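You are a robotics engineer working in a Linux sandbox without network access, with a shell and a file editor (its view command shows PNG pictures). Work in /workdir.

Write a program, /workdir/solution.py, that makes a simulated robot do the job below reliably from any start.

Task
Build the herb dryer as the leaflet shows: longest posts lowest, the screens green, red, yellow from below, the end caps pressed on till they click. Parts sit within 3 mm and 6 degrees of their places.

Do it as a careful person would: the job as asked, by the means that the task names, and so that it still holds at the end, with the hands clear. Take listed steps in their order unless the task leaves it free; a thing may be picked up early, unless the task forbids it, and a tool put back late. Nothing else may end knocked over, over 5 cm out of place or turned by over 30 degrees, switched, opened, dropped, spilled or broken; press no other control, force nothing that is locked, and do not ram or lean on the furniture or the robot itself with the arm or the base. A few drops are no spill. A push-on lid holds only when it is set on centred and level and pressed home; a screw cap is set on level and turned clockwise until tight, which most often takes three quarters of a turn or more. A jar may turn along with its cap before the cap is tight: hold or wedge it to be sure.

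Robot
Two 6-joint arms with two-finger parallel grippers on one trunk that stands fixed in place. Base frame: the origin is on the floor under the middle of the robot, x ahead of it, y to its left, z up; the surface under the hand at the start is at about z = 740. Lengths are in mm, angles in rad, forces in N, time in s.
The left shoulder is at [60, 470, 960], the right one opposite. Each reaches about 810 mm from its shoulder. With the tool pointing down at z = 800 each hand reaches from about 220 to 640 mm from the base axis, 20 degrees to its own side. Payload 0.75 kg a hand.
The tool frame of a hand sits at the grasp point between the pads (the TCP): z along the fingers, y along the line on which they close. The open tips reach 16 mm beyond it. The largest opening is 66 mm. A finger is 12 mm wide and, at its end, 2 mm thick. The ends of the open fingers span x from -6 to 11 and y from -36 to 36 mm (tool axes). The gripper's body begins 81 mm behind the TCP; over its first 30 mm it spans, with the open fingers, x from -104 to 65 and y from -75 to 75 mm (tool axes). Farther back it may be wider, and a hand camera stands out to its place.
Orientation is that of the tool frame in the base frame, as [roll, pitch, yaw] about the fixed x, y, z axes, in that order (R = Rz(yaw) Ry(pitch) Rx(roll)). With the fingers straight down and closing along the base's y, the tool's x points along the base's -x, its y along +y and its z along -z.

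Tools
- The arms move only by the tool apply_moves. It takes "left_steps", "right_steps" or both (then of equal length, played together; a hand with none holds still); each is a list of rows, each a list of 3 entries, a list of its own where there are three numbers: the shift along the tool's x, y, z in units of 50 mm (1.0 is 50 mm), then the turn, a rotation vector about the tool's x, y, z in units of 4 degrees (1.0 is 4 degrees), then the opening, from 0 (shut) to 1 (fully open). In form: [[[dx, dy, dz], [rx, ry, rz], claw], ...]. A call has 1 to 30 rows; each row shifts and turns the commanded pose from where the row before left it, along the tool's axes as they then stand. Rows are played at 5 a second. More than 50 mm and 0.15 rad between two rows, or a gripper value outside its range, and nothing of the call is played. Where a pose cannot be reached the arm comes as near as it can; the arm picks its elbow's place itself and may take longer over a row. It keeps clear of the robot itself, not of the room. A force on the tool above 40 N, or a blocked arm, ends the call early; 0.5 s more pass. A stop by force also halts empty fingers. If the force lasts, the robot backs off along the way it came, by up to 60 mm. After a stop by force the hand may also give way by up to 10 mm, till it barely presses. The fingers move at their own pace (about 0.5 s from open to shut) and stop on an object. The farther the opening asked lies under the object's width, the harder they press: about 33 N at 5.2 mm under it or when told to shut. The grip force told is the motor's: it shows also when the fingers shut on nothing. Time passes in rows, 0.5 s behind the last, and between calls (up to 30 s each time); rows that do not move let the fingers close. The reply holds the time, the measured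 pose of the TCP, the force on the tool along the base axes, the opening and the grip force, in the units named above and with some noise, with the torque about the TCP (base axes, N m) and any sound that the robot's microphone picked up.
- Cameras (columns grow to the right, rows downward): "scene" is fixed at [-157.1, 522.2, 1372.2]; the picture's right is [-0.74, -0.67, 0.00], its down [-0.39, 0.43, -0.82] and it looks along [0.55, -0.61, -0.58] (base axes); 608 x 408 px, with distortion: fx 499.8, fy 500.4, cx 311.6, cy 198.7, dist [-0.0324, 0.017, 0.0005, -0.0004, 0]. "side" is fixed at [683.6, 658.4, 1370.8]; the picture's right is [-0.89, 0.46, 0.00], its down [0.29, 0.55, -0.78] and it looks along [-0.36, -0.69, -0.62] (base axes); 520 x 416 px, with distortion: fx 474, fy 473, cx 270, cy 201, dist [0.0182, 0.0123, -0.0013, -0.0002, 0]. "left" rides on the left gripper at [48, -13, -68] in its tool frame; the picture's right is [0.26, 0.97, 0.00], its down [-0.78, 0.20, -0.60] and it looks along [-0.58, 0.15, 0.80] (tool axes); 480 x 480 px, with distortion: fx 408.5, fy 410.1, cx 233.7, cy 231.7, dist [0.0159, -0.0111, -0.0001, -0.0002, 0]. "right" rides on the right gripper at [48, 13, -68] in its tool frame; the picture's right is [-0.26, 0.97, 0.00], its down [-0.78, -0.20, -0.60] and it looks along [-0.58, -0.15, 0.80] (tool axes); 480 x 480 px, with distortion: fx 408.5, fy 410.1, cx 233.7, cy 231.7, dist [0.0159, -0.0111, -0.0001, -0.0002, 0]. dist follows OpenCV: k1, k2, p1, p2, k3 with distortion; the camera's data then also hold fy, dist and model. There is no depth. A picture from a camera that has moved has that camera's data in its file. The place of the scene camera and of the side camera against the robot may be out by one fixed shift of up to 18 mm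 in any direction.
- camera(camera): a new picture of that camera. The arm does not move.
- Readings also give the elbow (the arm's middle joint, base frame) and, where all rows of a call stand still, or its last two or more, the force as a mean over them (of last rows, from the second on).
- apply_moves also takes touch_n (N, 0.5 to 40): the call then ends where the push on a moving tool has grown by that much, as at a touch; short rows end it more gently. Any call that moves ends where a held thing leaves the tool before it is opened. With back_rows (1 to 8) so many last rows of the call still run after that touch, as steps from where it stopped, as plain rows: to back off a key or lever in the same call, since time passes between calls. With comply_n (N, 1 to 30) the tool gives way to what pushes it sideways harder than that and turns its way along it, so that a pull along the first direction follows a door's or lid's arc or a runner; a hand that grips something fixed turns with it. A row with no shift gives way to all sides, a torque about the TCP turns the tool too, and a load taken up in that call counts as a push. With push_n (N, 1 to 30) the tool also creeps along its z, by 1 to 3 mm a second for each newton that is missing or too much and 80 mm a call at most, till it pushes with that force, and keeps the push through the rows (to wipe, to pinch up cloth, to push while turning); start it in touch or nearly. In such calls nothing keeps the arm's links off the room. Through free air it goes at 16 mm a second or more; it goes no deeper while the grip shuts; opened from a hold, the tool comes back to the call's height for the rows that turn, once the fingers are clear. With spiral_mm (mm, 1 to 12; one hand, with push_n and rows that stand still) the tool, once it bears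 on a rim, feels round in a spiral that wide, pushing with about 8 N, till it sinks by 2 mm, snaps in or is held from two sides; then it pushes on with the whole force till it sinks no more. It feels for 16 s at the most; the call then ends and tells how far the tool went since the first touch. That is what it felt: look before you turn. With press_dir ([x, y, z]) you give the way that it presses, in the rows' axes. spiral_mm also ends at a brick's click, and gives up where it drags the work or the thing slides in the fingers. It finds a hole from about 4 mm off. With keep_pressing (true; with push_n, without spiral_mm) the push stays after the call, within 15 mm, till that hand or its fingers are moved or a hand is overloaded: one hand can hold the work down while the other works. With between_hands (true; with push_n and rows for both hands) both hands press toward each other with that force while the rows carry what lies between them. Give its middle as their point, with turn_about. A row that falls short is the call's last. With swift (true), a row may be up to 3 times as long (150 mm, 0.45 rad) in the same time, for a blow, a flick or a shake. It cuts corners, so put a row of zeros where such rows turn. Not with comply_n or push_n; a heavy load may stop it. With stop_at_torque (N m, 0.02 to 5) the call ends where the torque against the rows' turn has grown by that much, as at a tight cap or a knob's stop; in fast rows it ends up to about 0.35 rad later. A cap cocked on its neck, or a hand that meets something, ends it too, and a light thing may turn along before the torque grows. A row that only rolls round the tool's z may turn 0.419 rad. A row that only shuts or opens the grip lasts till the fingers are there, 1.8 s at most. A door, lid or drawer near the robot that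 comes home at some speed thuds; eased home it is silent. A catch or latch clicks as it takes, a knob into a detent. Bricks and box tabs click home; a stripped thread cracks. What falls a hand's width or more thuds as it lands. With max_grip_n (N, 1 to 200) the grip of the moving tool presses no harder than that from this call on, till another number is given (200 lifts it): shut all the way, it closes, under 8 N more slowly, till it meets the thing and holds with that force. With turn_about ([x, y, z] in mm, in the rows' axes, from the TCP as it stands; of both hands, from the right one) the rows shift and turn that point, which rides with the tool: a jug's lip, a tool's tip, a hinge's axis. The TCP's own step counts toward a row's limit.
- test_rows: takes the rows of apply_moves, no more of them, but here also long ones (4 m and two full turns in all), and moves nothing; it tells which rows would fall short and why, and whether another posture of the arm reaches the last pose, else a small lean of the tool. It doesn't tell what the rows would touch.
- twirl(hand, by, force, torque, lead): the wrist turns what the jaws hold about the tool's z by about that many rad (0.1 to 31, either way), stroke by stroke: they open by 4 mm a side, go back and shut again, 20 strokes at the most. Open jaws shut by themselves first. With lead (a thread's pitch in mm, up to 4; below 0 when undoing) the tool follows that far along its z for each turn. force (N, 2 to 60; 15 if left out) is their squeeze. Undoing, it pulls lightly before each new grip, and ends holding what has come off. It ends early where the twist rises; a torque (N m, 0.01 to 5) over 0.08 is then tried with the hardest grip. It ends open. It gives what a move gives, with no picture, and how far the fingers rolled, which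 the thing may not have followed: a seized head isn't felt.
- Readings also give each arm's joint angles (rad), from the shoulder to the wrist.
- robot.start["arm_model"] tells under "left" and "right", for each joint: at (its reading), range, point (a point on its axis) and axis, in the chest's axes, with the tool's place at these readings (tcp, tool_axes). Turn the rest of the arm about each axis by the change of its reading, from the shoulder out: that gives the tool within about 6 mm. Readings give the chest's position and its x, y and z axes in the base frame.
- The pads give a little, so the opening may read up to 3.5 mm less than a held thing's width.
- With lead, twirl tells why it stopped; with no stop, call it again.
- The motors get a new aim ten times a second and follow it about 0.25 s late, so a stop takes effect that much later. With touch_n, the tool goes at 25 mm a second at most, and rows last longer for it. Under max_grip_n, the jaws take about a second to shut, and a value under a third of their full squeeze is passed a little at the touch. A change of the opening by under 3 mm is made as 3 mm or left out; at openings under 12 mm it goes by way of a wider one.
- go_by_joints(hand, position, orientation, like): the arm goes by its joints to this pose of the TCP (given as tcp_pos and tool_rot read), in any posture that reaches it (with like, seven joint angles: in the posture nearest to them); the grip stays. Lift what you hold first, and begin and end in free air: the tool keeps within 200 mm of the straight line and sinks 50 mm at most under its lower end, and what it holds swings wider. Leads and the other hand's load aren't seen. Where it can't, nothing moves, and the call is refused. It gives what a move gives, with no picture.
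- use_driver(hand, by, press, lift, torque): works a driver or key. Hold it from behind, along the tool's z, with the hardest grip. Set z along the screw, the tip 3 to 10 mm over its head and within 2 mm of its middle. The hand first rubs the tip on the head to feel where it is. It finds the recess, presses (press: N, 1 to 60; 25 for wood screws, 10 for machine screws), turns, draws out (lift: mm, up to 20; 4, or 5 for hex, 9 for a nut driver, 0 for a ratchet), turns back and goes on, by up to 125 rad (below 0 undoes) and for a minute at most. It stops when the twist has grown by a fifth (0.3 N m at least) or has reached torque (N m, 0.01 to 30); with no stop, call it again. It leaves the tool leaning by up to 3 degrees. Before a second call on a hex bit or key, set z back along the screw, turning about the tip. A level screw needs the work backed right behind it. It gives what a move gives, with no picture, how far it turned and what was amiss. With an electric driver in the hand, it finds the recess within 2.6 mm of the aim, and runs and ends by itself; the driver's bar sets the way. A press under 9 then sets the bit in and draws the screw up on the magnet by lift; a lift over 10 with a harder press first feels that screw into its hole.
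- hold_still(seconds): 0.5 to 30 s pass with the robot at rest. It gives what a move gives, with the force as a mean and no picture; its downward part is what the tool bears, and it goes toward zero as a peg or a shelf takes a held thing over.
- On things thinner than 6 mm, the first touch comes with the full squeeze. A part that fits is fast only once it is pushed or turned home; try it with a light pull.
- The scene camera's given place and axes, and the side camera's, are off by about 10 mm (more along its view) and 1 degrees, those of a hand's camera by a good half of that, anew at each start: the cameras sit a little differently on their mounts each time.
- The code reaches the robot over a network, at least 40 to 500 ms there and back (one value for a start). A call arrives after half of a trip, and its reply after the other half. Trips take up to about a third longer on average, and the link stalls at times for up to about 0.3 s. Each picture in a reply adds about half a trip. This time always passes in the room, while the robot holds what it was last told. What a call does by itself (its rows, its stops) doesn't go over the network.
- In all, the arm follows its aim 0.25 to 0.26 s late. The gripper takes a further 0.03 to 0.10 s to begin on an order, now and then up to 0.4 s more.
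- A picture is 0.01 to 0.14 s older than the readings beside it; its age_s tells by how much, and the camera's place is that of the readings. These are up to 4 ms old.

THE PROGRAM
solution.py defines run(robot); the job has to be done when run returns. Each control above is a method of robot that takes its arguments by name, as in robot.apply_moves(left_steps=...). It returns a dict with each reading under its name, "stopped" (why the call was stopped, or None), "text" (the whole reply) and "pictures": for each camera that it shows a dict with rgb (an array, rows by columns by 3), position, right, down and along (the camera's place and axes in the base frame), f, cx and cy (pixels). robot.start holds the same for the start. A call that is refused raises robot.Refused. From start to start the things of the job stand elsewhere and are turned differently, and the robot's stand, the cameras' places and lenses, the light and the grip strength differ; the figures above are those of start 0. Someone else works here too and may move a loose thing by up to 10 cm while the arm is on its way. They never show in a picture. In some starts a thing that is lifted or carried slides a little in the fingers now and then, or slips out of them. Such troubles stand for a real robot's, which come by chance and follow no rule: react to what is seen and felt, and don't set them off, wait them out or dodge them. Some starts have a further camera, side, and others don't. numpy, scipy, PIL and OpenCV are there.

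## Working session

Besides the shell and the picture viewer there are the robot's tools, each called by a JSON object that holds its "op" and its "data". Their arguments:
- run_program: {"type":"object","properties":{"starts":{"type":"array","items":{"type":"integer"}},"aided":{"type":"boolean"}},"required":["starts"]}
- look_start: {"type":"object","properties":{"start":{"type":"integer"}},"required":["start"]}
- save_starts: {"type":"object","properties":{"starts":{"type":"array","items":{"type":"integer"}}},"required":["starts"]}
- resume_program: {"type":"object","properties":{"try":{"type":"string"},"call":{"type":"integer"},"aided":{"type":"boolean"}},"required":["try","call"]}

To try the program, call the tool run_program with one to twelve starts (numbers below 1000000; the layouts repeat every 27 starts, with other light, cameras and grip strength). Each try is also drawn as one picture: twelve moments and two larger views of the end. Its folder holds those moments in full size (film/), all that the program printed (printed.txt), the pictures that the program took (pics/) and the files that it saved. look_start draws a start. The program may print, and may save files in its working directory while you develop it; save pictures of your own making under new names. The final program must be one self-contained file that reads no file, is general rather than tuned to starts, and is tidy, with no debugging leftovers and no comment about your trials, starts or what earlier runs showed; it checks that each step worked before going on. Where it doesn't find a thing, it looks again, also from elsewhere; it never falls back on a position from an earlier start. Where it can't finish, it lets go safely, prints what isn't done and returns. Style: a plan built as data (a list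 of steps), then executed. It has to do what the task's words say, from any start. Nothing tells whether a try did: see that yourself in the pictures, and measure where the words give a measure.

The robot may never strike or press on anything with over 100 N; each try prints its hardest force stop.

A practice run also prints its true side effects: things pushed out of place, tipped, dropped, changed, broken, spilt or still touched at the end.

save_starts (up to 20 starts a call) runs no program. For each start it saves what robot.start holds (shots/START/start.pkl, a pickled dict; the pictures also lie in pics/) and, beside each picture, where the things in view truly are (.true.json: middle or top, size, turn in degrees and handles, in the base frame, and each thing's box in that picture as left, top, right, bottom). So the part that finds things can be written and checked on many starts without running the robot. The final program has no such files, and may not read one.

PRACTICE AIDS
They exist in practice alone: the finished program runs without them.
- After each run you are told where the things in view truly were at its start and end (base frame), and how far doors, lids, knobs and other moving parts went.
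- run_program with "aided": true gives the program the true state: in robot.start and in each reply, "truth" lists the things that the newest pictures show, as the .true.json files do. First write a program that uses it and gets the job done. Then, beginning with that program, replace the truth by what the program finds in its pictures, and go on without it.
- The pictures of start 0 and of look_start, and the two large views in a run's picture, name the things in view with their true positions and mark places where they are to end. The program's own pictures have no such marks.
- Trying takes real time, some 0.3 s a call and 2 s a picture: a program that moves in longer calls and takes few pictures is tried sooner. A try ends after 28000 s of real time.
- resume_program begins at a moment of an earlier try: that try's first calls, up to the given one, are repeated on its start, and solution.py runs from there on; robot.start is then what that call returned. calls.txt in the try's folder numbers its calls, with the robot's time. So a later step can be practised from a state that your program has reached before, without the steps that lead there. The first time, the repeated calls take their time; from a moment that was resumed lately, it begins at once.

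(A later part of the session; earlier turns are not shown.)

```bash
cd /workdir; cat mod/a_geom.py mod/a_shapes.py mod/b_kit.py
```

```text
"""Builds the herb dryer: posts, screens, cover and end caps, stacked as on the leaflet.

The hand cameras first calibrate both arms on the base plate and find the parts. The plan is a
list of steps; for each one a part is chosen, looked at, gripped, measured in the hand, set on its
pins and looked at again. Lengths are in mm, angles in rad; poses are 4 x 4 matrices.
"""
from collections import namedtuple
from itertools import product

import cv2
import numpy as np
from scipy.optimize import least_squares
from scipy.spatial.transform import Rotation


# ---------------------------------------------------------------- poses

UP = np.array([0.0, 0.0, 1.0])


def unit(v):
    v = np.asarray(v, float)
    return v / (np.linalg.norm(v, axis=-1, keepdims=True) + 1e-12)


def rot(v):
    return Rotation.from_rotvec(np.array(v, float)).as_matrix()


def rotvec(R):
    return Rotation.from_matrix(np.array(R, float)).as_rotvec()


def turn(axis, angle):
    """Rotation(s) about the x, y or z axis (0, 1, 2)."""
    c, s = np.cos(angle), np.sin(angle)
    i, j = (axis + 1) % 3, (axis + 2) % 3
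    R = np.zeros(np.shape(angle) + (3, 3))
    R[..., axis, axis] = 1
    R[..., i, i], R[..., i, j], R[..., j, i], R[..., j, j] = c, -s, s, c
    return R


def frame(R=np.eye(3), p=(0, 0, 0)):
    T = np.zeros(np.broadcast_shapes(np.shape(R)[:-2], np.shape(p)[:-1]) + (4, 4))
    T[..., :3, :3], T[..., :3, 3], T[..., 3, 3] = R, p, 1
    return T


def inv(T):
    R = np.swapaxes(T[..., :3, :3], -1, -2)
    return frame(R, -(R @ T[..., :3, 3:])[..., 0])


def apply(T, points):
    """Points (n, 3) carried by one pose, or by each of many."""
    moved = np.asarray(points, float) @ np.swapaxes(T[..., :3, :3], -1, -2)
    return moved + (T[:3, 3] if T.ndim == 2 else T[..., None, :3, 3])


def shifted(T, by):
    return frame(T[..., :3, :3], T[..., :3, 3] + by)


def nudge(x):
    """The pose of a small motion (turn, shift)."""
    return frame(rot(x[..., :3]), x[..., 3:])


def between(A, B):
    """The small motion (turn, shift) from A to B, in A's axes."""
    D = inv(A) @ B
    return np.concatenate([rotvec(D[..., :3, :3]), D[..., :3, 3]], -1)


def distance(a, b=0):
    return np.linalg.norm(np.asarray(a) - b, axis=-1)


# ---------------------------------------------------------------- kinematics

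SIDE = {"left": 1, "right": -1}
SHOULDER = {hand: np.array([60.0, 470 * side, 960]) for hand, side in SIDE.items()}
READING_SIGNS = {"left": np.array([-1, 1, 1, -1, 1, -1]), "right": np.ones(6)}
UPPER_ARM, FOREARM, HAND = np.array([59.55, 0, 300]), 300.0, 199.75
JOINT_LOW = np.array([-3.054, -1.815, 0.035, -3.054, -1.8326, -3.054])
JOINT_HIGH = np.array([3.054, 1.2217, 3.107, 3.054, 2.199, 3.054])
FLANGE = turn(1, np.pi / 2)


def links(hand, q):
    """Elbow, wrist and tool pose for joint angles (..., 6)."""
    waist = turn(2, q[..., 0])
    elbow = SHOULDER[hand] + waist @ turn(1, q[..., 1]) @ UPPER_ARM
    forearm = waist @ turn(1, q[..., 1] + q[..., 2] - np.pi / 2)
    wrist = elbow + FOREARM * forearm[..., 0]
    R = forearm @ turn(0, q[..., 3]) @ turn(1, q[..., 4]) @ turn(0, q[..., 5]) @ FLANGE
    return elbow, wrist, frame(R, wrist + HAND * R[..., 2])


def forward(hand, q):
    return links(hand, q)[2]


def inverse(hand, T, bend=1):
    """Joint angles for tool poses, with the wrist bent one way or the other; NaN out of reach."""
    w = T[..., :3, 3] - HAND * T[..., :3, 2] - SHOULDER[hand]
    radius, span, upper = np.hypot(w[..., 0], w[..., 1]), distance(w), distance(UPPER_ARM)
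    cosine = (upper ** 2 + span ** 2 - FOREARM ** 2) / (2 * upper * span)
    lean = np.arctan2(radius, w[..., 2]) - np.arccos(np.where(np.abs(cosine) < 0.999, cosine, np.nan))
    waist = np.arctan2(w[..., 1], w[..., 0])
    shoulder = lean - np.arctan2(UPPER_ARM[0], UPPER_ARM[2])
    pitch = np.arctan2(upper * np.cos(lean) - w[..., 2], radius - upper * np.sin(lean))
    M = turn(1, -pitch) @ turn(2, -waist) @ T[..., :3, :3] @ FLANGE.T
    return np.stack([waist, shoulder, pitch + np.pi / 2 - shoulder,
                     np.arctan2(bend * M[..., 1, 0], -bend * M[..., 2, 0]),
                     bend * np.arccos(np.clip(M[..., 0, 0], -1, 1)),
                     np.arctan2(bend * M[..., 0, 1], bend * M[..., 0, 2])], -1)


def nearest_inverse(hand, T, near):
    first, second = inverse(hand, T, 1), inverse(hand, T, -1)
    return np.where((distance(first, near) <= distance(second, near))[..., None], first, second)


def joint_margin(q):
    """How far the joints are from their limits; below zero beyond them."""
    return np.nan_to_num(np.minimum(q - JOINT_LOW, JOINT_HIGH - q).min(-1), nan=-1)


def jacobian(hand, q):
    """Turn and shift of the TCP along the base axes for each joint's motion."""
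    T = forward(hand, q)
    moved = forward(hand, q + 1e-5 * np.eye(6))
    return np.hstack([rotvec(moved[:, :3, :3] @ T[:3, :3].T), moved[:, :3, 3] - T[:3, 3]]).T / 1e-5


# ---------------------------------------------------------------- solids and outlines

Outline = namedtuple("Outline", "points tangents")
Solid = namedtuple("Solid", "pose half round")


def box(low, high):
    low, high = np.array(low, float), np.array(high, float)
    return Solid(frame(p=(low + high) / 2), np.abs(high - low) / 2, False)


def cylinder(radius, bottom, top, at=(0, 0, 0)):
    return Solid(frame(p=at + UP * (bottom + top) / 2), np.array([radius, radius, (top - bottom) / 2]), True)


def moved_solids(T, solids):
    return [solid._replace(pose=T @ solid.pose) for solid in solids]


def gap_to(solid, points):
    """Signed distance of points from a solid."""
    p = np.abs(apply(inv(solid.pose), points))
    if solid.round:
        excess = np.stack([np.hypot(p[:, 0], p[:, 1]), p[:, 2]], -1) - solid.half[1:]
    else:
        excess = p - solid.half
    return distance(np.maximum(excess, 0)) + np.minimum(excess.max(-1), 0)


def joined(outlines):
    return Outline(*(np.vstack(column) for column in zip(*outlines)))


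def carried(T, outline):
    return Outline(apply(T, outline.points), outline.tangents @ T[:3, :3].T)


def chosen(outline, which):
    return Outline(outline.points[which], outline.tangents[which])


def edge(a, b, step):
    a, b = np.array(a, float), np.array(b, float)
    count = max(int(distance(a, b) / step + 0.5), 1)
    return Outline(a + (np.arange(count)[:, None] + 0.5) / count * (b - a), np.tile(unit(b - a), (count, 1)))


def arc(radius, z, angles, at=(0, 0, 0)):
    c, s = np.cos(angles), np.sin(angles)
    return Outline(np.c_[radius * c, radius * s, z + 0 * c] + at, np.c_[-s, c, 0 * c])


def ring_angles(radius, step):
    count = max(8, int(2 * np.pi * radius / step))
    return (np.arange(count) + 0.5) * 2 * np.pi / count


def rectangle(a, b, z, step):
    corners = [(a, b, z), (-a, b, z), (-a, -b, z), (a, -b, z)]
    return [edge(p, q, step) for p, q in zip(corners, corners[1:] + corners[:1])]


def block_edges(a, b, bottom, top):
    upright = [edge((s * a, t * b, bottom), (s * a, t * b, top), 3) for s in (1, -1) for t in (1, -1)]
    return rectangle(a, b, top, 3) + rectangle(a, b, bottom, 5) + upright


def turned_outline(profile, eye, step):
    """The silhouette and the sharp rims of a solid of revolution, as seen from `eye`."""
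    away, facing = np.hypot(eye[0], eye[1]) + 1e-9, np.arctan2(eye[1], eye[0])
    slopes, parts = np.diff(profile, axis=0), []
    for (r, z), (dr, dz) in zip(profile, slopes):
        cosine = (r + dr / dz * (eye[2] - z)) / away if dz > 0 else 1
        if abs(cosine) < 1:
            for angle in facing + np.arccos(cosine) * np.array([1, -1]):
                out = np.array([np.cos(angle), np.sin(angle), 0])
                parts.append(edge(r * out + z * UP, (r + dr) * out + (z + dz) * UP, step))
    for (r, z), below, above in zip(profile[1:], slopes, slopes[1:]):
        angles = ring_angles(r, step)
        lower, upper = (dz * (away * np.cos(angles) - r) > dr * (eye[2] - z) for dr, dz in (below, above))
        if below[0] * above[1] > below[1] * above[0]:
            parts.append(arc(r, z, facing + angles[(lower | upper) if below @ above == 0 else (lower != upper)]))
    return joined(parts)


def hidden(eye, points, solids):
    """Which points lie behind one of the solids."""
    behind = np.zeros(len(points), bool)
    for solid in solids:
        T, half = inv(solid.pose), solid.half - 0.3
        start = apply(T, eye)
        ray = apply(T, points) - start + 1e-9
        ends = (np.array([-half, half])[:, None] - start) / ray
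        enter, leave = ends.min(0), ends.max(0)
        if solid.round:
            square = (ray[:, :2] ** 2).sum(1)
            middle = -(ray[:, :2] @ start[:2]) / square
            spread = np.sqrt(np.maximum(middle ** 2 - (start[:2] @ start[:2] - half[0] ** 2) / square, 0))
            enter[:, :2], leave[:, :2] = (middle - spread)[:, None], (middle + spread)[:, None]
        behind |= np.maximum(enter.max(1), 0) < np.minimum(leave.min(1), 1)
    return behind


# ---------------------------------------------------------------- the kit and the gripper

TABLE, MAT, SLATS, PLATE_TOP = 740.0, 752.0, 760.0, 771.0
CORNERS = np.array([[46.0, 70, 0], [46, -70, 0], [-46, 70, 0], [-46, -70, 0]])
POST_RADIUS, PIN_RADIUS, HOLE_RADIUS, CHAMFER, STUD_HEIGHT = 10.0, 4.0, 4.5, 1.5, 11.0

Grasps = namedtuple("Grasps", "pose width opening cost")


def balls(xs, ys, zs, radius):
    return np.array(list(product(xs, ys, zs, [radius])), float)


def gripper_balls(hand):
    """Balls (x, y, z, radius) that cover the shut gripper, and the way each moves as it opens."""
    finger = [balls([-1, 4, 9], [0, 2], [16], 0)]
    for z in (12, 7, 1, -6, -14, -23, -33, -44, -56, -68):
        back = min(16 - z, 66)
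        radius = 1 + 0.14 * back
        low, high = -1 - 0.44 * back + radius, 9 + 0.31 * back - radius
        finger.append(balls(np.linspace(low, high, 4), [0.08 * back + radius], [z], radius))
    finger = np.vstack(finger)
    body = np.vstack([balls([-7, 9], np.linspace(-64, 64, 9), [-85], 14),
                      balls([52], [-14 * SIDE[hand]], [-80, -98], 16),
                      balls([30], [-7 * SIDE[hand]], [-98], 16),
                      balls([-96, -76, -56], [-12, 12], [-108, -124], 17),
                      balls([0], [0], [-130, -160, -200], 43)])
    opens = np.repeat([0.5, -0.5, 0], [len(finger), len(finger), len(body)])
    return np.vstack([finger, finger * [1, -1, 1, 1], body]), opens


def pinch(point, along, tilt, flip, depth):
    """Tool pose that grips `point`, leaning by `tilt` toward `along`, the tips `depth` past it."""
    z = np.sin(tilt) * np.asarray(along, float) - np.cos(tilt) * UP
    y = flip * np.cross(UP, along)
    R = np.stack([np.cross(y, z), y, z], -1)
    return frame(R, point - R @ [3.5, 0, 16 - depth])


def grasp_table(rows):
    return Grasps(*(np.array(column) for column in zip(*rows)))


class Turned:
    """A part that is round about its z axis: a post or a cap. The origin is under its foot."""
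    round = True

    def __init__(self, name, profile, seat):
        self.name, self.profile, self.seat = name, np.array(profile, float), seat
        self.radius, self.height = self.profile.max(0)
        self.solids = [cylinder(min(r, next_r), z, next_z)
                       for (r, z), (next_r, next_z) in zip(profile, profile[1:]) if next_z > z]
        heights = np.linspace(self.radius - 2, seat - self.radius + 2, 4)
        ring = np.linspace(0, 2 * np.pi, 8, endpoint=False)
        self.balls = np.vstack([balls([0], [0], heights, self.radius - 2)]
                               + [balls([self.radius * np.cos(a)], [self.radius * np.sin(a)], [0, seat], 0)
                                  for a in ring])
        if self.height > seat:
            self.balls = np.vstack([self.balls, balls([0], [0], np.linspace(seat, self.height - 4, 4), 4)])

    def outline(self, eye):
        whole = turned_outline(self.profile, eye, np.clip(distance(eye) / 90, 1, 2.5))
        return chosen(whole, ~hidden(eye, whole.points, self.solids))

    def grasps(self, lying):
        """Ways to hold it, up to a turn about its axis."""
        if self.height == self.seat:
            places = [(z, self.radius, cost) for z, cost in ((9, 0), (11.5, 0.4))]
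        else:
            places = [(self.seat - 11, self.radius, 0), (self.seat - 6, self.radius, 0.5)]
            places += [(self.seat + 14, PIN_RADIUS, 1.5)] * lying
        depths = [(10, 0), (6, 0.6)] + [(3, 2), (0, 5)] * lying
        gaps = [(9, 0), (6, 0.5)] + [(4, 1.2)] * lying
        tilts = np.radians(np.arange(10, 151 if lying else 71, 10))
        return grasp_table([(pinch(z * UP, (1, 0, 0), tilt, flip, depth), 2 * r, 2 * (r + gap), a + b + c)
                            for (z, r, a), (depth, b), (gap, c), tilt, flip
                            in product(places, depths, gaps, tilts, (1, -1)) if depth > 0 or r > PIN_RADIUS])


class Frame:
    """A screen or the cover. The origin is under its middle, its long sides run along y."""
    round = False
    half = np.array([57.0, 81.0])

    def __init__(self, name, seat, handle=False):
        self.name, self.seat, self.handle = name, seat, handle
        self.height = seat + 18 * handle
        (a, b), signs = self.half, (1, -1)
        self.solids = ([box((s * a, -b, 0), (s * (a - 12), b, seat)) for s in signs]
                       + [box((-a, s * b, 0), (a, s * (b - 12), seat)) for s in signs]
                       + [box((s * a, t * b, 0), (s * (a - 22), t * (b - 22), seat)) for s in signs for t in signs]
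                       + [box((-a, -b, 0), (a, b, 1.5))])
        lines = block_edges(a, b, 0, seat) + [arc(HOLE_RADIUS, seat, ring_angles(HOLE_RADIUS, 2), c) for c in CORNERS]
        for s, t in product(signs, signs):
            rim = np.array([(a - 12, 8 * handle), (a - 12, b - 22), (a - 22, b - 22), (a - 22, b - 12), (0, b - 12)])
            rim = np.c_[rim * [s, t], np.full(5, seat)]
            lines += [edge(p, q, 3) for p, q in zip(rim, rim[1:])]
        if handle:
            self.solids += [box((-a, -8, 0), (a, 8, seat)), box((-22, -6, seat), (22, 6, self.height))]
            lines += block_edges(22, 6, seat, self.height)
        self.lines = joined(lines)
        r = min(seat / 2, 6)
        self.balls = np.vstack([balls(np.linspace(r - a, a - r, 8), np.linspace(r - b, b - r, 11), [r], r),
                                balls([-a, a], [-b, b], [0, seat], 0)])

    def outline(self, eye):
        return chosen(self.lines, ~hidden(eye, self.lines.points, self.solids))

    def grasps(self, lying=False):
        """Ways to hold it: a screen by a wall, the cover by its handle."""
        x, y = np.eye(3)[:2]
        if self.handle:
            places = [((0, 0, self.seat + 10), x, 12, 0), ((0, 0, self.seat + 10), y, 44, 2)]
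        else:
            places = [(s * 51 * x + t * y + 11 * UP, y, 12, abs(t) / 12) for s in (1, -1) for t in range(-30, 31, 10)]
            places += [(s * 75 * y + t * x + 11 * UP, x, 12, 1 + abs(t) / 10) for s in (1, -1) for t in (-10, 0, 10)]
        rows = []
        for (point, along, width, cost), tilt, flip in product(places, np.radians(np.arange(-65, 66, 5)), (1, -1)):
            T = pinch(np.array(point, float), along, tilt, flip, 8)
            tips = apply(T, [[-1, 0, 16], [9, 0, 16]])[:, 2].min()
            rows.append((shifted(T, (point[2] - 6.5 - tips) * UP), width, width + 18, cost))
        return grasp_table(rows)


class Plate:
    """The base plate with its studs. The origin is in the middle of its top."""
    name = "base plate"
    half = np.array([64.8, 89.6])
    stud = np.array([(0, 0), (3.8, 0), (3.8, STUD_HEIGHT - CHAMFER), (3.8 - CHAMFER, STUD_HEIGHT), (0, STUD_HEIGHT)])
    solids = ([box((*-half, MAT - PLATE_TOP), (*half, 0))] + [cylinder(3.8, 0, 9.5, c) for c in CORNERS])
    lines = joined(block_edges(*half, MAT - PLATE_TOP, 0))

    def outline(self, eye):
        whole = joined([self.lines] + [carried(frame(p=c), turned_outline(self.stud, eye - c, 1.2)) for c in CORNERS])
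        return chosen(whole, ~hidden(eye, whole.points, self.solids))


def post(name, body, length):
    return Turned(name, [(0, 0), (POST_RADIUS, 0), (POST_RADIUS, body), (PIN_RADIUS, body),
                         (PIN_RADIUS, length - CHAMFER), (PIN_RADIUS - CHAMFER, length), (0, length)], body)


PLATE = Plate()
LONG, MEDIUM, SHORT = post("long post", 55.2, 83.6), post("medium post", 41.2, 69.6), post("short post", 27.2, 64.6)
CAP = Turned("end cap", [(0, 0), (10.45, 0), (10.45, 13), (8.1, 18.5), (0, 18.5)], 18.5)
GREEN, RED, YELLOW = Frame("green screen", 17.7), Frame("red screen", 17.7), Frame("yellow screen", 17.7)
COVER = Frame("muslin cover", 9, handle=True)
```

```bash
cd /workdir; cat mod/c_arm.py mod/d_vision.py
```

```text
# ---------------------------------------------------------------- one arm

FULL_OPENING = 66.0
LAG = np.array([[-2, 5, 0, -2, -4, -3], [2, 38, 14, 2, 6, 3]]) / 1000     # reading less aim: rising, falling
FINE = np.array([0.5, 0.5, 0.7, 2, 1.5, 3]) / 1000                        # joint errors not worth a move


class Trouble(Exception):
    """A step did not go as planned."""


class Arm:
    """Moves one arm along joint paths, making up for its friction and for the errors of its readings."""

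    def __init__(self, robot, hand):
        self.robot, self.hand = robot, hand
        self.offsets, self.base = np.zeros(6), np.zeros(3)
        self.lag = LAG.copy()
        self.opening = FULL_OPENING
        self.note(robot.start)
        self.aim = self.q.copy()

    def note(self, reply):
        hand = self.hand
        roll, pitch, yaw = reply[hand + "_tool_rot"]
        self.reading = frame(turn(2, yaw) @ turn(1, pitch) @ turn(0, roll), reply[hand + "_tcp_pos"])
        q = np.delete(reply[hand + "_joint angles"], 2) * READING_SIGNS[hand]
        weights = np.array([300, 300, 300, 10, 10, 10])
        error = between(forward(hand, q), self.reading).reshape(2, 3) @ self.reading[:3, :3].T
        A = np.vstack([weights[:, None] * jacobian(hand, q), 300 * np.eye(6)])
        self.q = q + np.linalg.lstsq(A, np.r_[weights * error.ravel(), np.zeros(6)], rcond=None)[0]
        self.force = np.array(reply[hand + "_contact_force"])
        self.width = reply[hand + "_grip_width"]
        self.reply = reply

    def pose(self, q=None):
        """Where the tool truly is at these readings."""
        return shifted(forward(self.hand, (self.q if q is None else q) + self.offsets), self.base)

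    def solve(self, T, bend):
        """The readings at which the tool is truly at T."""
        return inverse(self.hand, shifted(T, -self.base), bend) - self.offsets

    def solve_near(self, T, q=None):
        near = (self.q if q is None else q) + self.offsets
        return nearest_inverse(self.hand, shifted(T, -self.base), near) - self.offsets

    def sag(self, q):
        """The part of the lag that changes with the arm's reach."""
        reach = distance(links(self.hand, q)[1][:2], SHOULDER[self.hand][:2])
        return np.array([0, 6e-5 * (reach - 450), 0, 0, 0, 0])

    def aims_for(self, path):
        """Aims that lead the joints through the path, and the way each joint moves last."""
        at, aim, way, aims = self.q, self.aim, np.zeros(6), []
        for q in path:
            moves = np.abs(q - at) > FINE
            way = np.where(moves, np.sign(q - at), way)
            aim = np.where(moves, q - self.sag(q) - np.where(way > 0, *self.lag), aim)
            at = np.where(moves, q, at)
            aims.append(np.clip(aim, JOINT_LOW + 0.005, JOINT_HIGH - 0.005))
        return aims, way

    def learn_lag(self, way):
        lag = self.q - self.aim - self.sag(self.q)
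        for row, sign in enumerate((1, -1)):
            self.lag[row] += np.where(way == sign, 0.7 * (lag - self.lag[row]), 0)

    def play(self, aims, **options):
        """Sends one row for each aim; returns why the call stopped, if it did."""
        poses = forward(self.hand, np.array([self.aim] + list(aims)))
        claw = float(self.opening / FULL_OPENING)
        rows = [[(step[3:] / 50).tolist(), (np.degrees(step[:3]) / 4).tolist(), claw]
                for step in between(poses[:-1], poses[1:])]
        self.note(self.robot.apply_moves(**{self.hand + "_steps": rows}, **options))
        self.aim = aims[-1]
        return self.reply["stopped"]

    def follow(self, path, free=True, **options):
        """Goes through the joint path; in free air it learns the lag from where the joints end."""
        aims, way = self.aims_for(path)
        stopped = self.play(aims, **options)
        if free and not stopped:
            self.learn_lag(way)
        return stopped

    def line(self, T, step=20.0):
        """The joint path on which the tool goes straight to T."""
        start = self.pose()
        turning, shift = rotvec(start[:3, :3].T @ T[:3, :3]), T[:3, 3] - start[:3, 3]
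        count = int(min(max(distance(shift) / step, distance(turning) / 0.06), 29)) + 1
        path = [self.q]
        for share in np.arange(1, count + 1) / count:
            goal = frame(start[:3, :3] @ rot(share * turning), start[:3, 3] + share * shift)
            path.append(self.solve_near(goal, path[-1]))
            if joint_margin(path[-1]) < -0.01:
                raise Trouble("out of reach")
        return path[1:]

    def go(self, T, step=20.0, **options):
        return self.follow(self.line(T, step), **options)

    def swing(self, q):
        """Goes by the joints through free air."""
        aims, way = self.aims_for([q])
        T = forward(self.hand, aims[0])
        self.note(self.robot.go_by_joints(
            hand=self.hand, position=T[:3, 3].tolist(),
            orientation=Rotation.from_matrix(T[:3, :3]).as_euler("xyz").tolist(),
            like=np.insert(aims[0] * READING_SIGNS[self.hand], 2, 0).tolist()))
        self.aim = aims[0]
        return self.reply["stopped"]

    def grip(self, opening):
        self.opening = opening
        return self.play([self.aim] * 2)


# ---------------------------------------------------------------- pictures

Fit = namedtuple("Fit", "pose share seen information")
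GAMMA = 2.2
SCATTER = np.vstack([np.zeros(6), np.random.default_rng(0).normal(size=(1000, 6))])


class View:
    """A picture without its distortion, with the camera's pose and the pixels that no finger hides."""

    def __init__(self, picture):
        self.focal = np.array([picture["f"], picture.get("fy", picture["f"])])
        self.centre = np.array([picture["cx"], picture["cy"]])
        self.size = np.array(picture["rgb"].shape[1::-1])
        K = np.array([[self.focal[0], 0, self.centre[0]], [0, self.focal[1], self.centre[1]], [0, 0, 1]])
        lens = np.array(picture.get("dist", np.zeros(5)), float)
        grid = cv2.initUndistortRectifyMap(K, lens, None, K, tuple(self.size.tolist()), cv2.CV_32FC1)
        light = cv2.remap((picture["rgb"].astype(np.float32) / 255) ** GAMMA, *grid, cv2.INTER_CUBIC,
                          borderMode=cv2.BORDER_REPLICATE)
        self.light = np.maximum(cv2.GaussianBlur(light, (0, 0), 0.7), 0)
        self.image = 255 * self.light ** (1 / GAMMA)
        u, _, vt = np.linalg.svd(np.c_[picture["right"], picture["down"], picture["along"]])
        self.told = self.pose = frame(u @ vt, picture["position"])
        self.free = np.ones(light.shape[:2], bool)
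        self.fields = {}

    def pixels(self, points):
        """Where points in the camera's axes show."""
        return points[..., :2] / np.maximum(points[..., 2:], 1) * self.focal + self.centre

    def at(self, layer, pixels):
        index = np.clip(np.round(pixels), 0, self.size - 1).astype(int)
        return layer[index[..., 1], index[..., 0]]

    def shows(self, pixels):
        return ((pixels > 3) & (pixels < self.size - 4)).all(-1) & self.at(self.free, pixels)

    def sample(self, pixels):
        flat = pixels.astype(np.float32).reshape(len(pixels), -1, 2)
        found = cv2.remap(self.light, flat, None, cv2.INTER_LINEAR, borderMode=cv2.BORDER_REPLICATE)
        return found.reshape(pixels.shape[:-1] + (3,))

    def field(self, blur):
        """Edge strength (0 to 1) with twice the edge's direction as its phase, spread over `blur` pixels."""
        if not self.fields:
            smooth = cv2.GaussianBlur(self.image, (0, 0), 0.8)
            gx, gy = (cv2.Sobel(smooth, cv2.CV_32F, dx, 1 - dx) / 8 for dx in (1, 0))
            square = ((gy - 1j * gx) ** 2).sum(2)
            strength = np.sqrt(np.abs(square))
            grain = np.percentile(strength[self.free], 30)
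            around = cv2.GaussianBlur(np.minimum(strength, 4 + grain), (0, 0), 4)
            sharp = np.maximum(strength - 0.6 * around - grain, 0)
            self.fields[0] = (square / (strength ** 2 + 1e-6) * sharp / (sharp + 1.5) * self.free).astype(np.complex64)
        if blur not in self.fields:
            pairs = self.fields[0][..., None].view(np.float32)
            self.fields[blur] = cv2.GaussianBlur(pairs, (0, 0), blur).view(np.complex64)[..., 0] * np.hypot(1, blur / 2, dtype=np.float32)
        return self.fields[blur]

    def edges(self, pixels, normals, reach):
        """Offset along each normal to the likeliest edge, and that edge's contrast."""
        steps = np.arange(-reach - 2, reach + 2.01, 0.5)
        across = pixels[:, None] + steps[:, None] * normals[:, None]
        along = normals[:, None, ::-1] * [-1, 1]
        profile = sum(self.sample(across + k * along) for k in (-1, 0, 1)) / 3
        slope, steps = distance(profile[:, 3:], profile[:, :-3]) / 1.5, (steps[3:] + steps[:-3]) / 2
        peaks = (slope[:, 1:-1] >= slope[:, :-2]) & (slope[:, 1:-1] > slope[:, 2:])
        level = (profile[:, 4:-1] + profile[:, 1:-4]).mean(2) / 2 + 0.004
        contrast = peaks * slope[:, 1:-1] * 255 / GAMMA * level ** (1 / GAMMA - 1)
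        merit = np.sqrt(contrast) * np.exp(-0.5 * (steps[1:-1] / (0.8 * reach + 0.5)) ** 2)
        rows, best = np.arange(len(pixels)), merit.argmax(1) + 1
        before, peak, after = (slope[rows, best + k] for k in (-1, 0, 1))
        finer = np.clip(0.5 * (before - after) / np.minimum(before - 2 * peak + after, -1e-9), -0.5, 0.5)
        return steps[best] + 0.5 * finer, contrast[rows, best - 1]

    def match(self, T, outline, blur):
        """For many poses in the camera's axes: the outline's summed edge response and its length in view."""
        field, (width, height) = self.field(blur), self.size
        K = np.array([[self.focal[0], 0, self.centre[0]], [0, self.focal[1], self.centre[1]], [0, 0, 1]])
        points = np.c_[outline.points, np.ones(len(outline.points))].T.astype(np.float32)
        tangents = outline.tangents.T.astype(np.float32)
        sums, lengths, chunk = np.zeros(len(T)), np.zeros(len(T)), 40000 // points.shape[1] + 1
        for i in range(0, len(T), chunk):
            P = (K @ T[i:i + chunk, :3]).astype(np.float32).transpose(1, 0, 2).reshape(-1, 4)
            x, y, z = (P @ points).reshape(3, -1, points.shape[1])
            dx, dy, dz = (P[:, :3] @ tangents).reshape(3, -1, points.shape[1])
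            z = np.maximum(z, 1)
            u, v = x / z, y / z
            way = ((dx - u * dz) + 1j * (dy - v * dz)) / np.float32(self.focal[0])
            inside = (u > 2) & (u < width - 3) & (v > 2) & (v < height - 3)
            index = np.where(inside, (v + 0.5).astype(np.int32) * width + (u + 0.5).astype(np.int32), 0)
            length = np.abs(way) * (inside & self.free.take(index))
            response = (field.take(index) * np.conj(way * way)).real / (np.abs(way) ** 2 + 1e-6)
            sums[i:i + chunk], lengths[i:i + chunk] = (response * length).sum(1), length.sum(1)
        return sums, lengths

    def climb(self, outline, T, spread, blurs):
        """Searches round T, in ever tighter clouds of poses, for the pose that matches the edges best."""
        middle, shape, enough = np.zeros(6), np.eye(6), None
        for blur in blurs:
            tries = middle + SCATTER @ shape.T
            sums, lengths = self.match(T @ nudge(tries * spread), outline, blur)
            enough = enough or 0.3 * lengths.max() + 1e-6
            elite = tries[np.argsort(0.002 * (tries ** 2).sum(1) - sums / (lengths + enough))[:25]]
            middle = elite[0]
            shape = np.linalg.cholesky(0.7 * np.cov(elite.T) + 0.05 * shape @ shape.T)
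        return T @ nudge(middle * spread)

    def align(self, outline_from, T, spread, reaches, start=None):
        """Fits a model's pose in the camera's axes to the edges; it is expected within `spread` of T."""
        prior, expected, T = np.diag(np.asarray(spread, float) ** -2), T, T if start is None else start
        for reach in reaches:
            points, tangents = outline_from(inv(T)[:3, 3])
            seen = apply(T, points)
            pixels = self.pixels(seen)
            way = (self.pixels(seen + 0.01 * tangents @ T[:3, :3].T) - pixels) * 100
            keep = self.shows(pixels) & (seen[:, 2] > 25)
            if keep.sum() < 6:
                return Fit(T, 0.0, 0.0, 0 * prior)
            points, seen, pixels, way = points[keep], seen[keep], pixels[keep], way[keep]
            length = distance(way) * seen[:, 2] / self.focal[0]
            normals = unit(way[:, ::-1] * [1, -1])
            offsets, contrast = self.edges(pixels, normals, reach)
            scaled = normals * self.focal / seen[:, 2:]
            gradient = np.c_[scaled, -(scaled * seen[:, :2]).sum(1) / seen[:, 2]] @ T[:3, :3]
            J, strayed = np.c_[np.cross(points, gradient), gradient], between(expected, T)
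            trust, misses = 2 * np.minimum(length, 1) * np.minimum(contrast / 5, 1) ** 2, offsets
            for _ in range(5):
                weights = trust / (1 + (misses / (0.2 * reach + 0.1)) ** 2)
                information = J.T @ (weights[:, None] * J)
                change = np.linalg.solve(information + prior, J.T @ (weights * offsets) - prior @ strayed)
                misses = offsets - J @ change
            T = T @ nudge(change)
        self.last = pixels, misses, contrast, points
        hits = (np.abs(misses) < 1) * np.minimum(contrast / 3, 1)
        return Fit(T, (hits * length).sum() / length.sum(), length.sum(), information)


def finger_outline(width):
    """The fingers' straight edges, in the tool's axes."""
    parts = []
    for side in (1, -1):
        outer, back, near, far, root = np.array([(8.6, 1.9, 16.06), (13.45, 12.5, -8), (8.6, -0.14, 16.06),
                                                 (-1.25, -0.14, 16.06), (-21.6, 5.6, -40)]) * [1, side, 1]
        lines = joined([edge(outer, back, 1.2), edge(near, far, 1.2), edge(far, root, 1.8)])
        parts.append(carried(frame(p=(0, side * width / 2, 0)), lines))
    return joined(parts)


def mask_fingers(view, mount, width):
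    """Marks the pixels that the fingers hide."""
    corners = np.array([(8.6, 1.9, 16), (8.6, -0.1, 16), (-1.3, -0.1, 16), (-1.3, 2, 16), (-33, 9, -70),
                        (13.5, 12.5, -8), (18, 3.5, -20), (17, 20, -22)])
    knuckle = np.array([(18, 4, -22), (17, 19, -22), (24, 4.5, -29), (24, 19, -29), (29, 6, -42), (29, 22, -42),
                        (24, 7, -58), (-33, 9, -70), (-33, 40, -70)])
    mask = np.zeros(view.free.shape, np.uint8)
    for side, part in product((1, -1), (corners, knuckle)):
        pixels = view.pixels(apply(inv(mount), (part + [0, width / 2, 0]) * [1, side, 1]))
        cv2.fillConvexPoly(mask, cv2.convexHull(np.round(pixels).astype(np.int32)), 1)
    view.free = cv2.dilate(mask, np.ones((9, 9))) == 0
```

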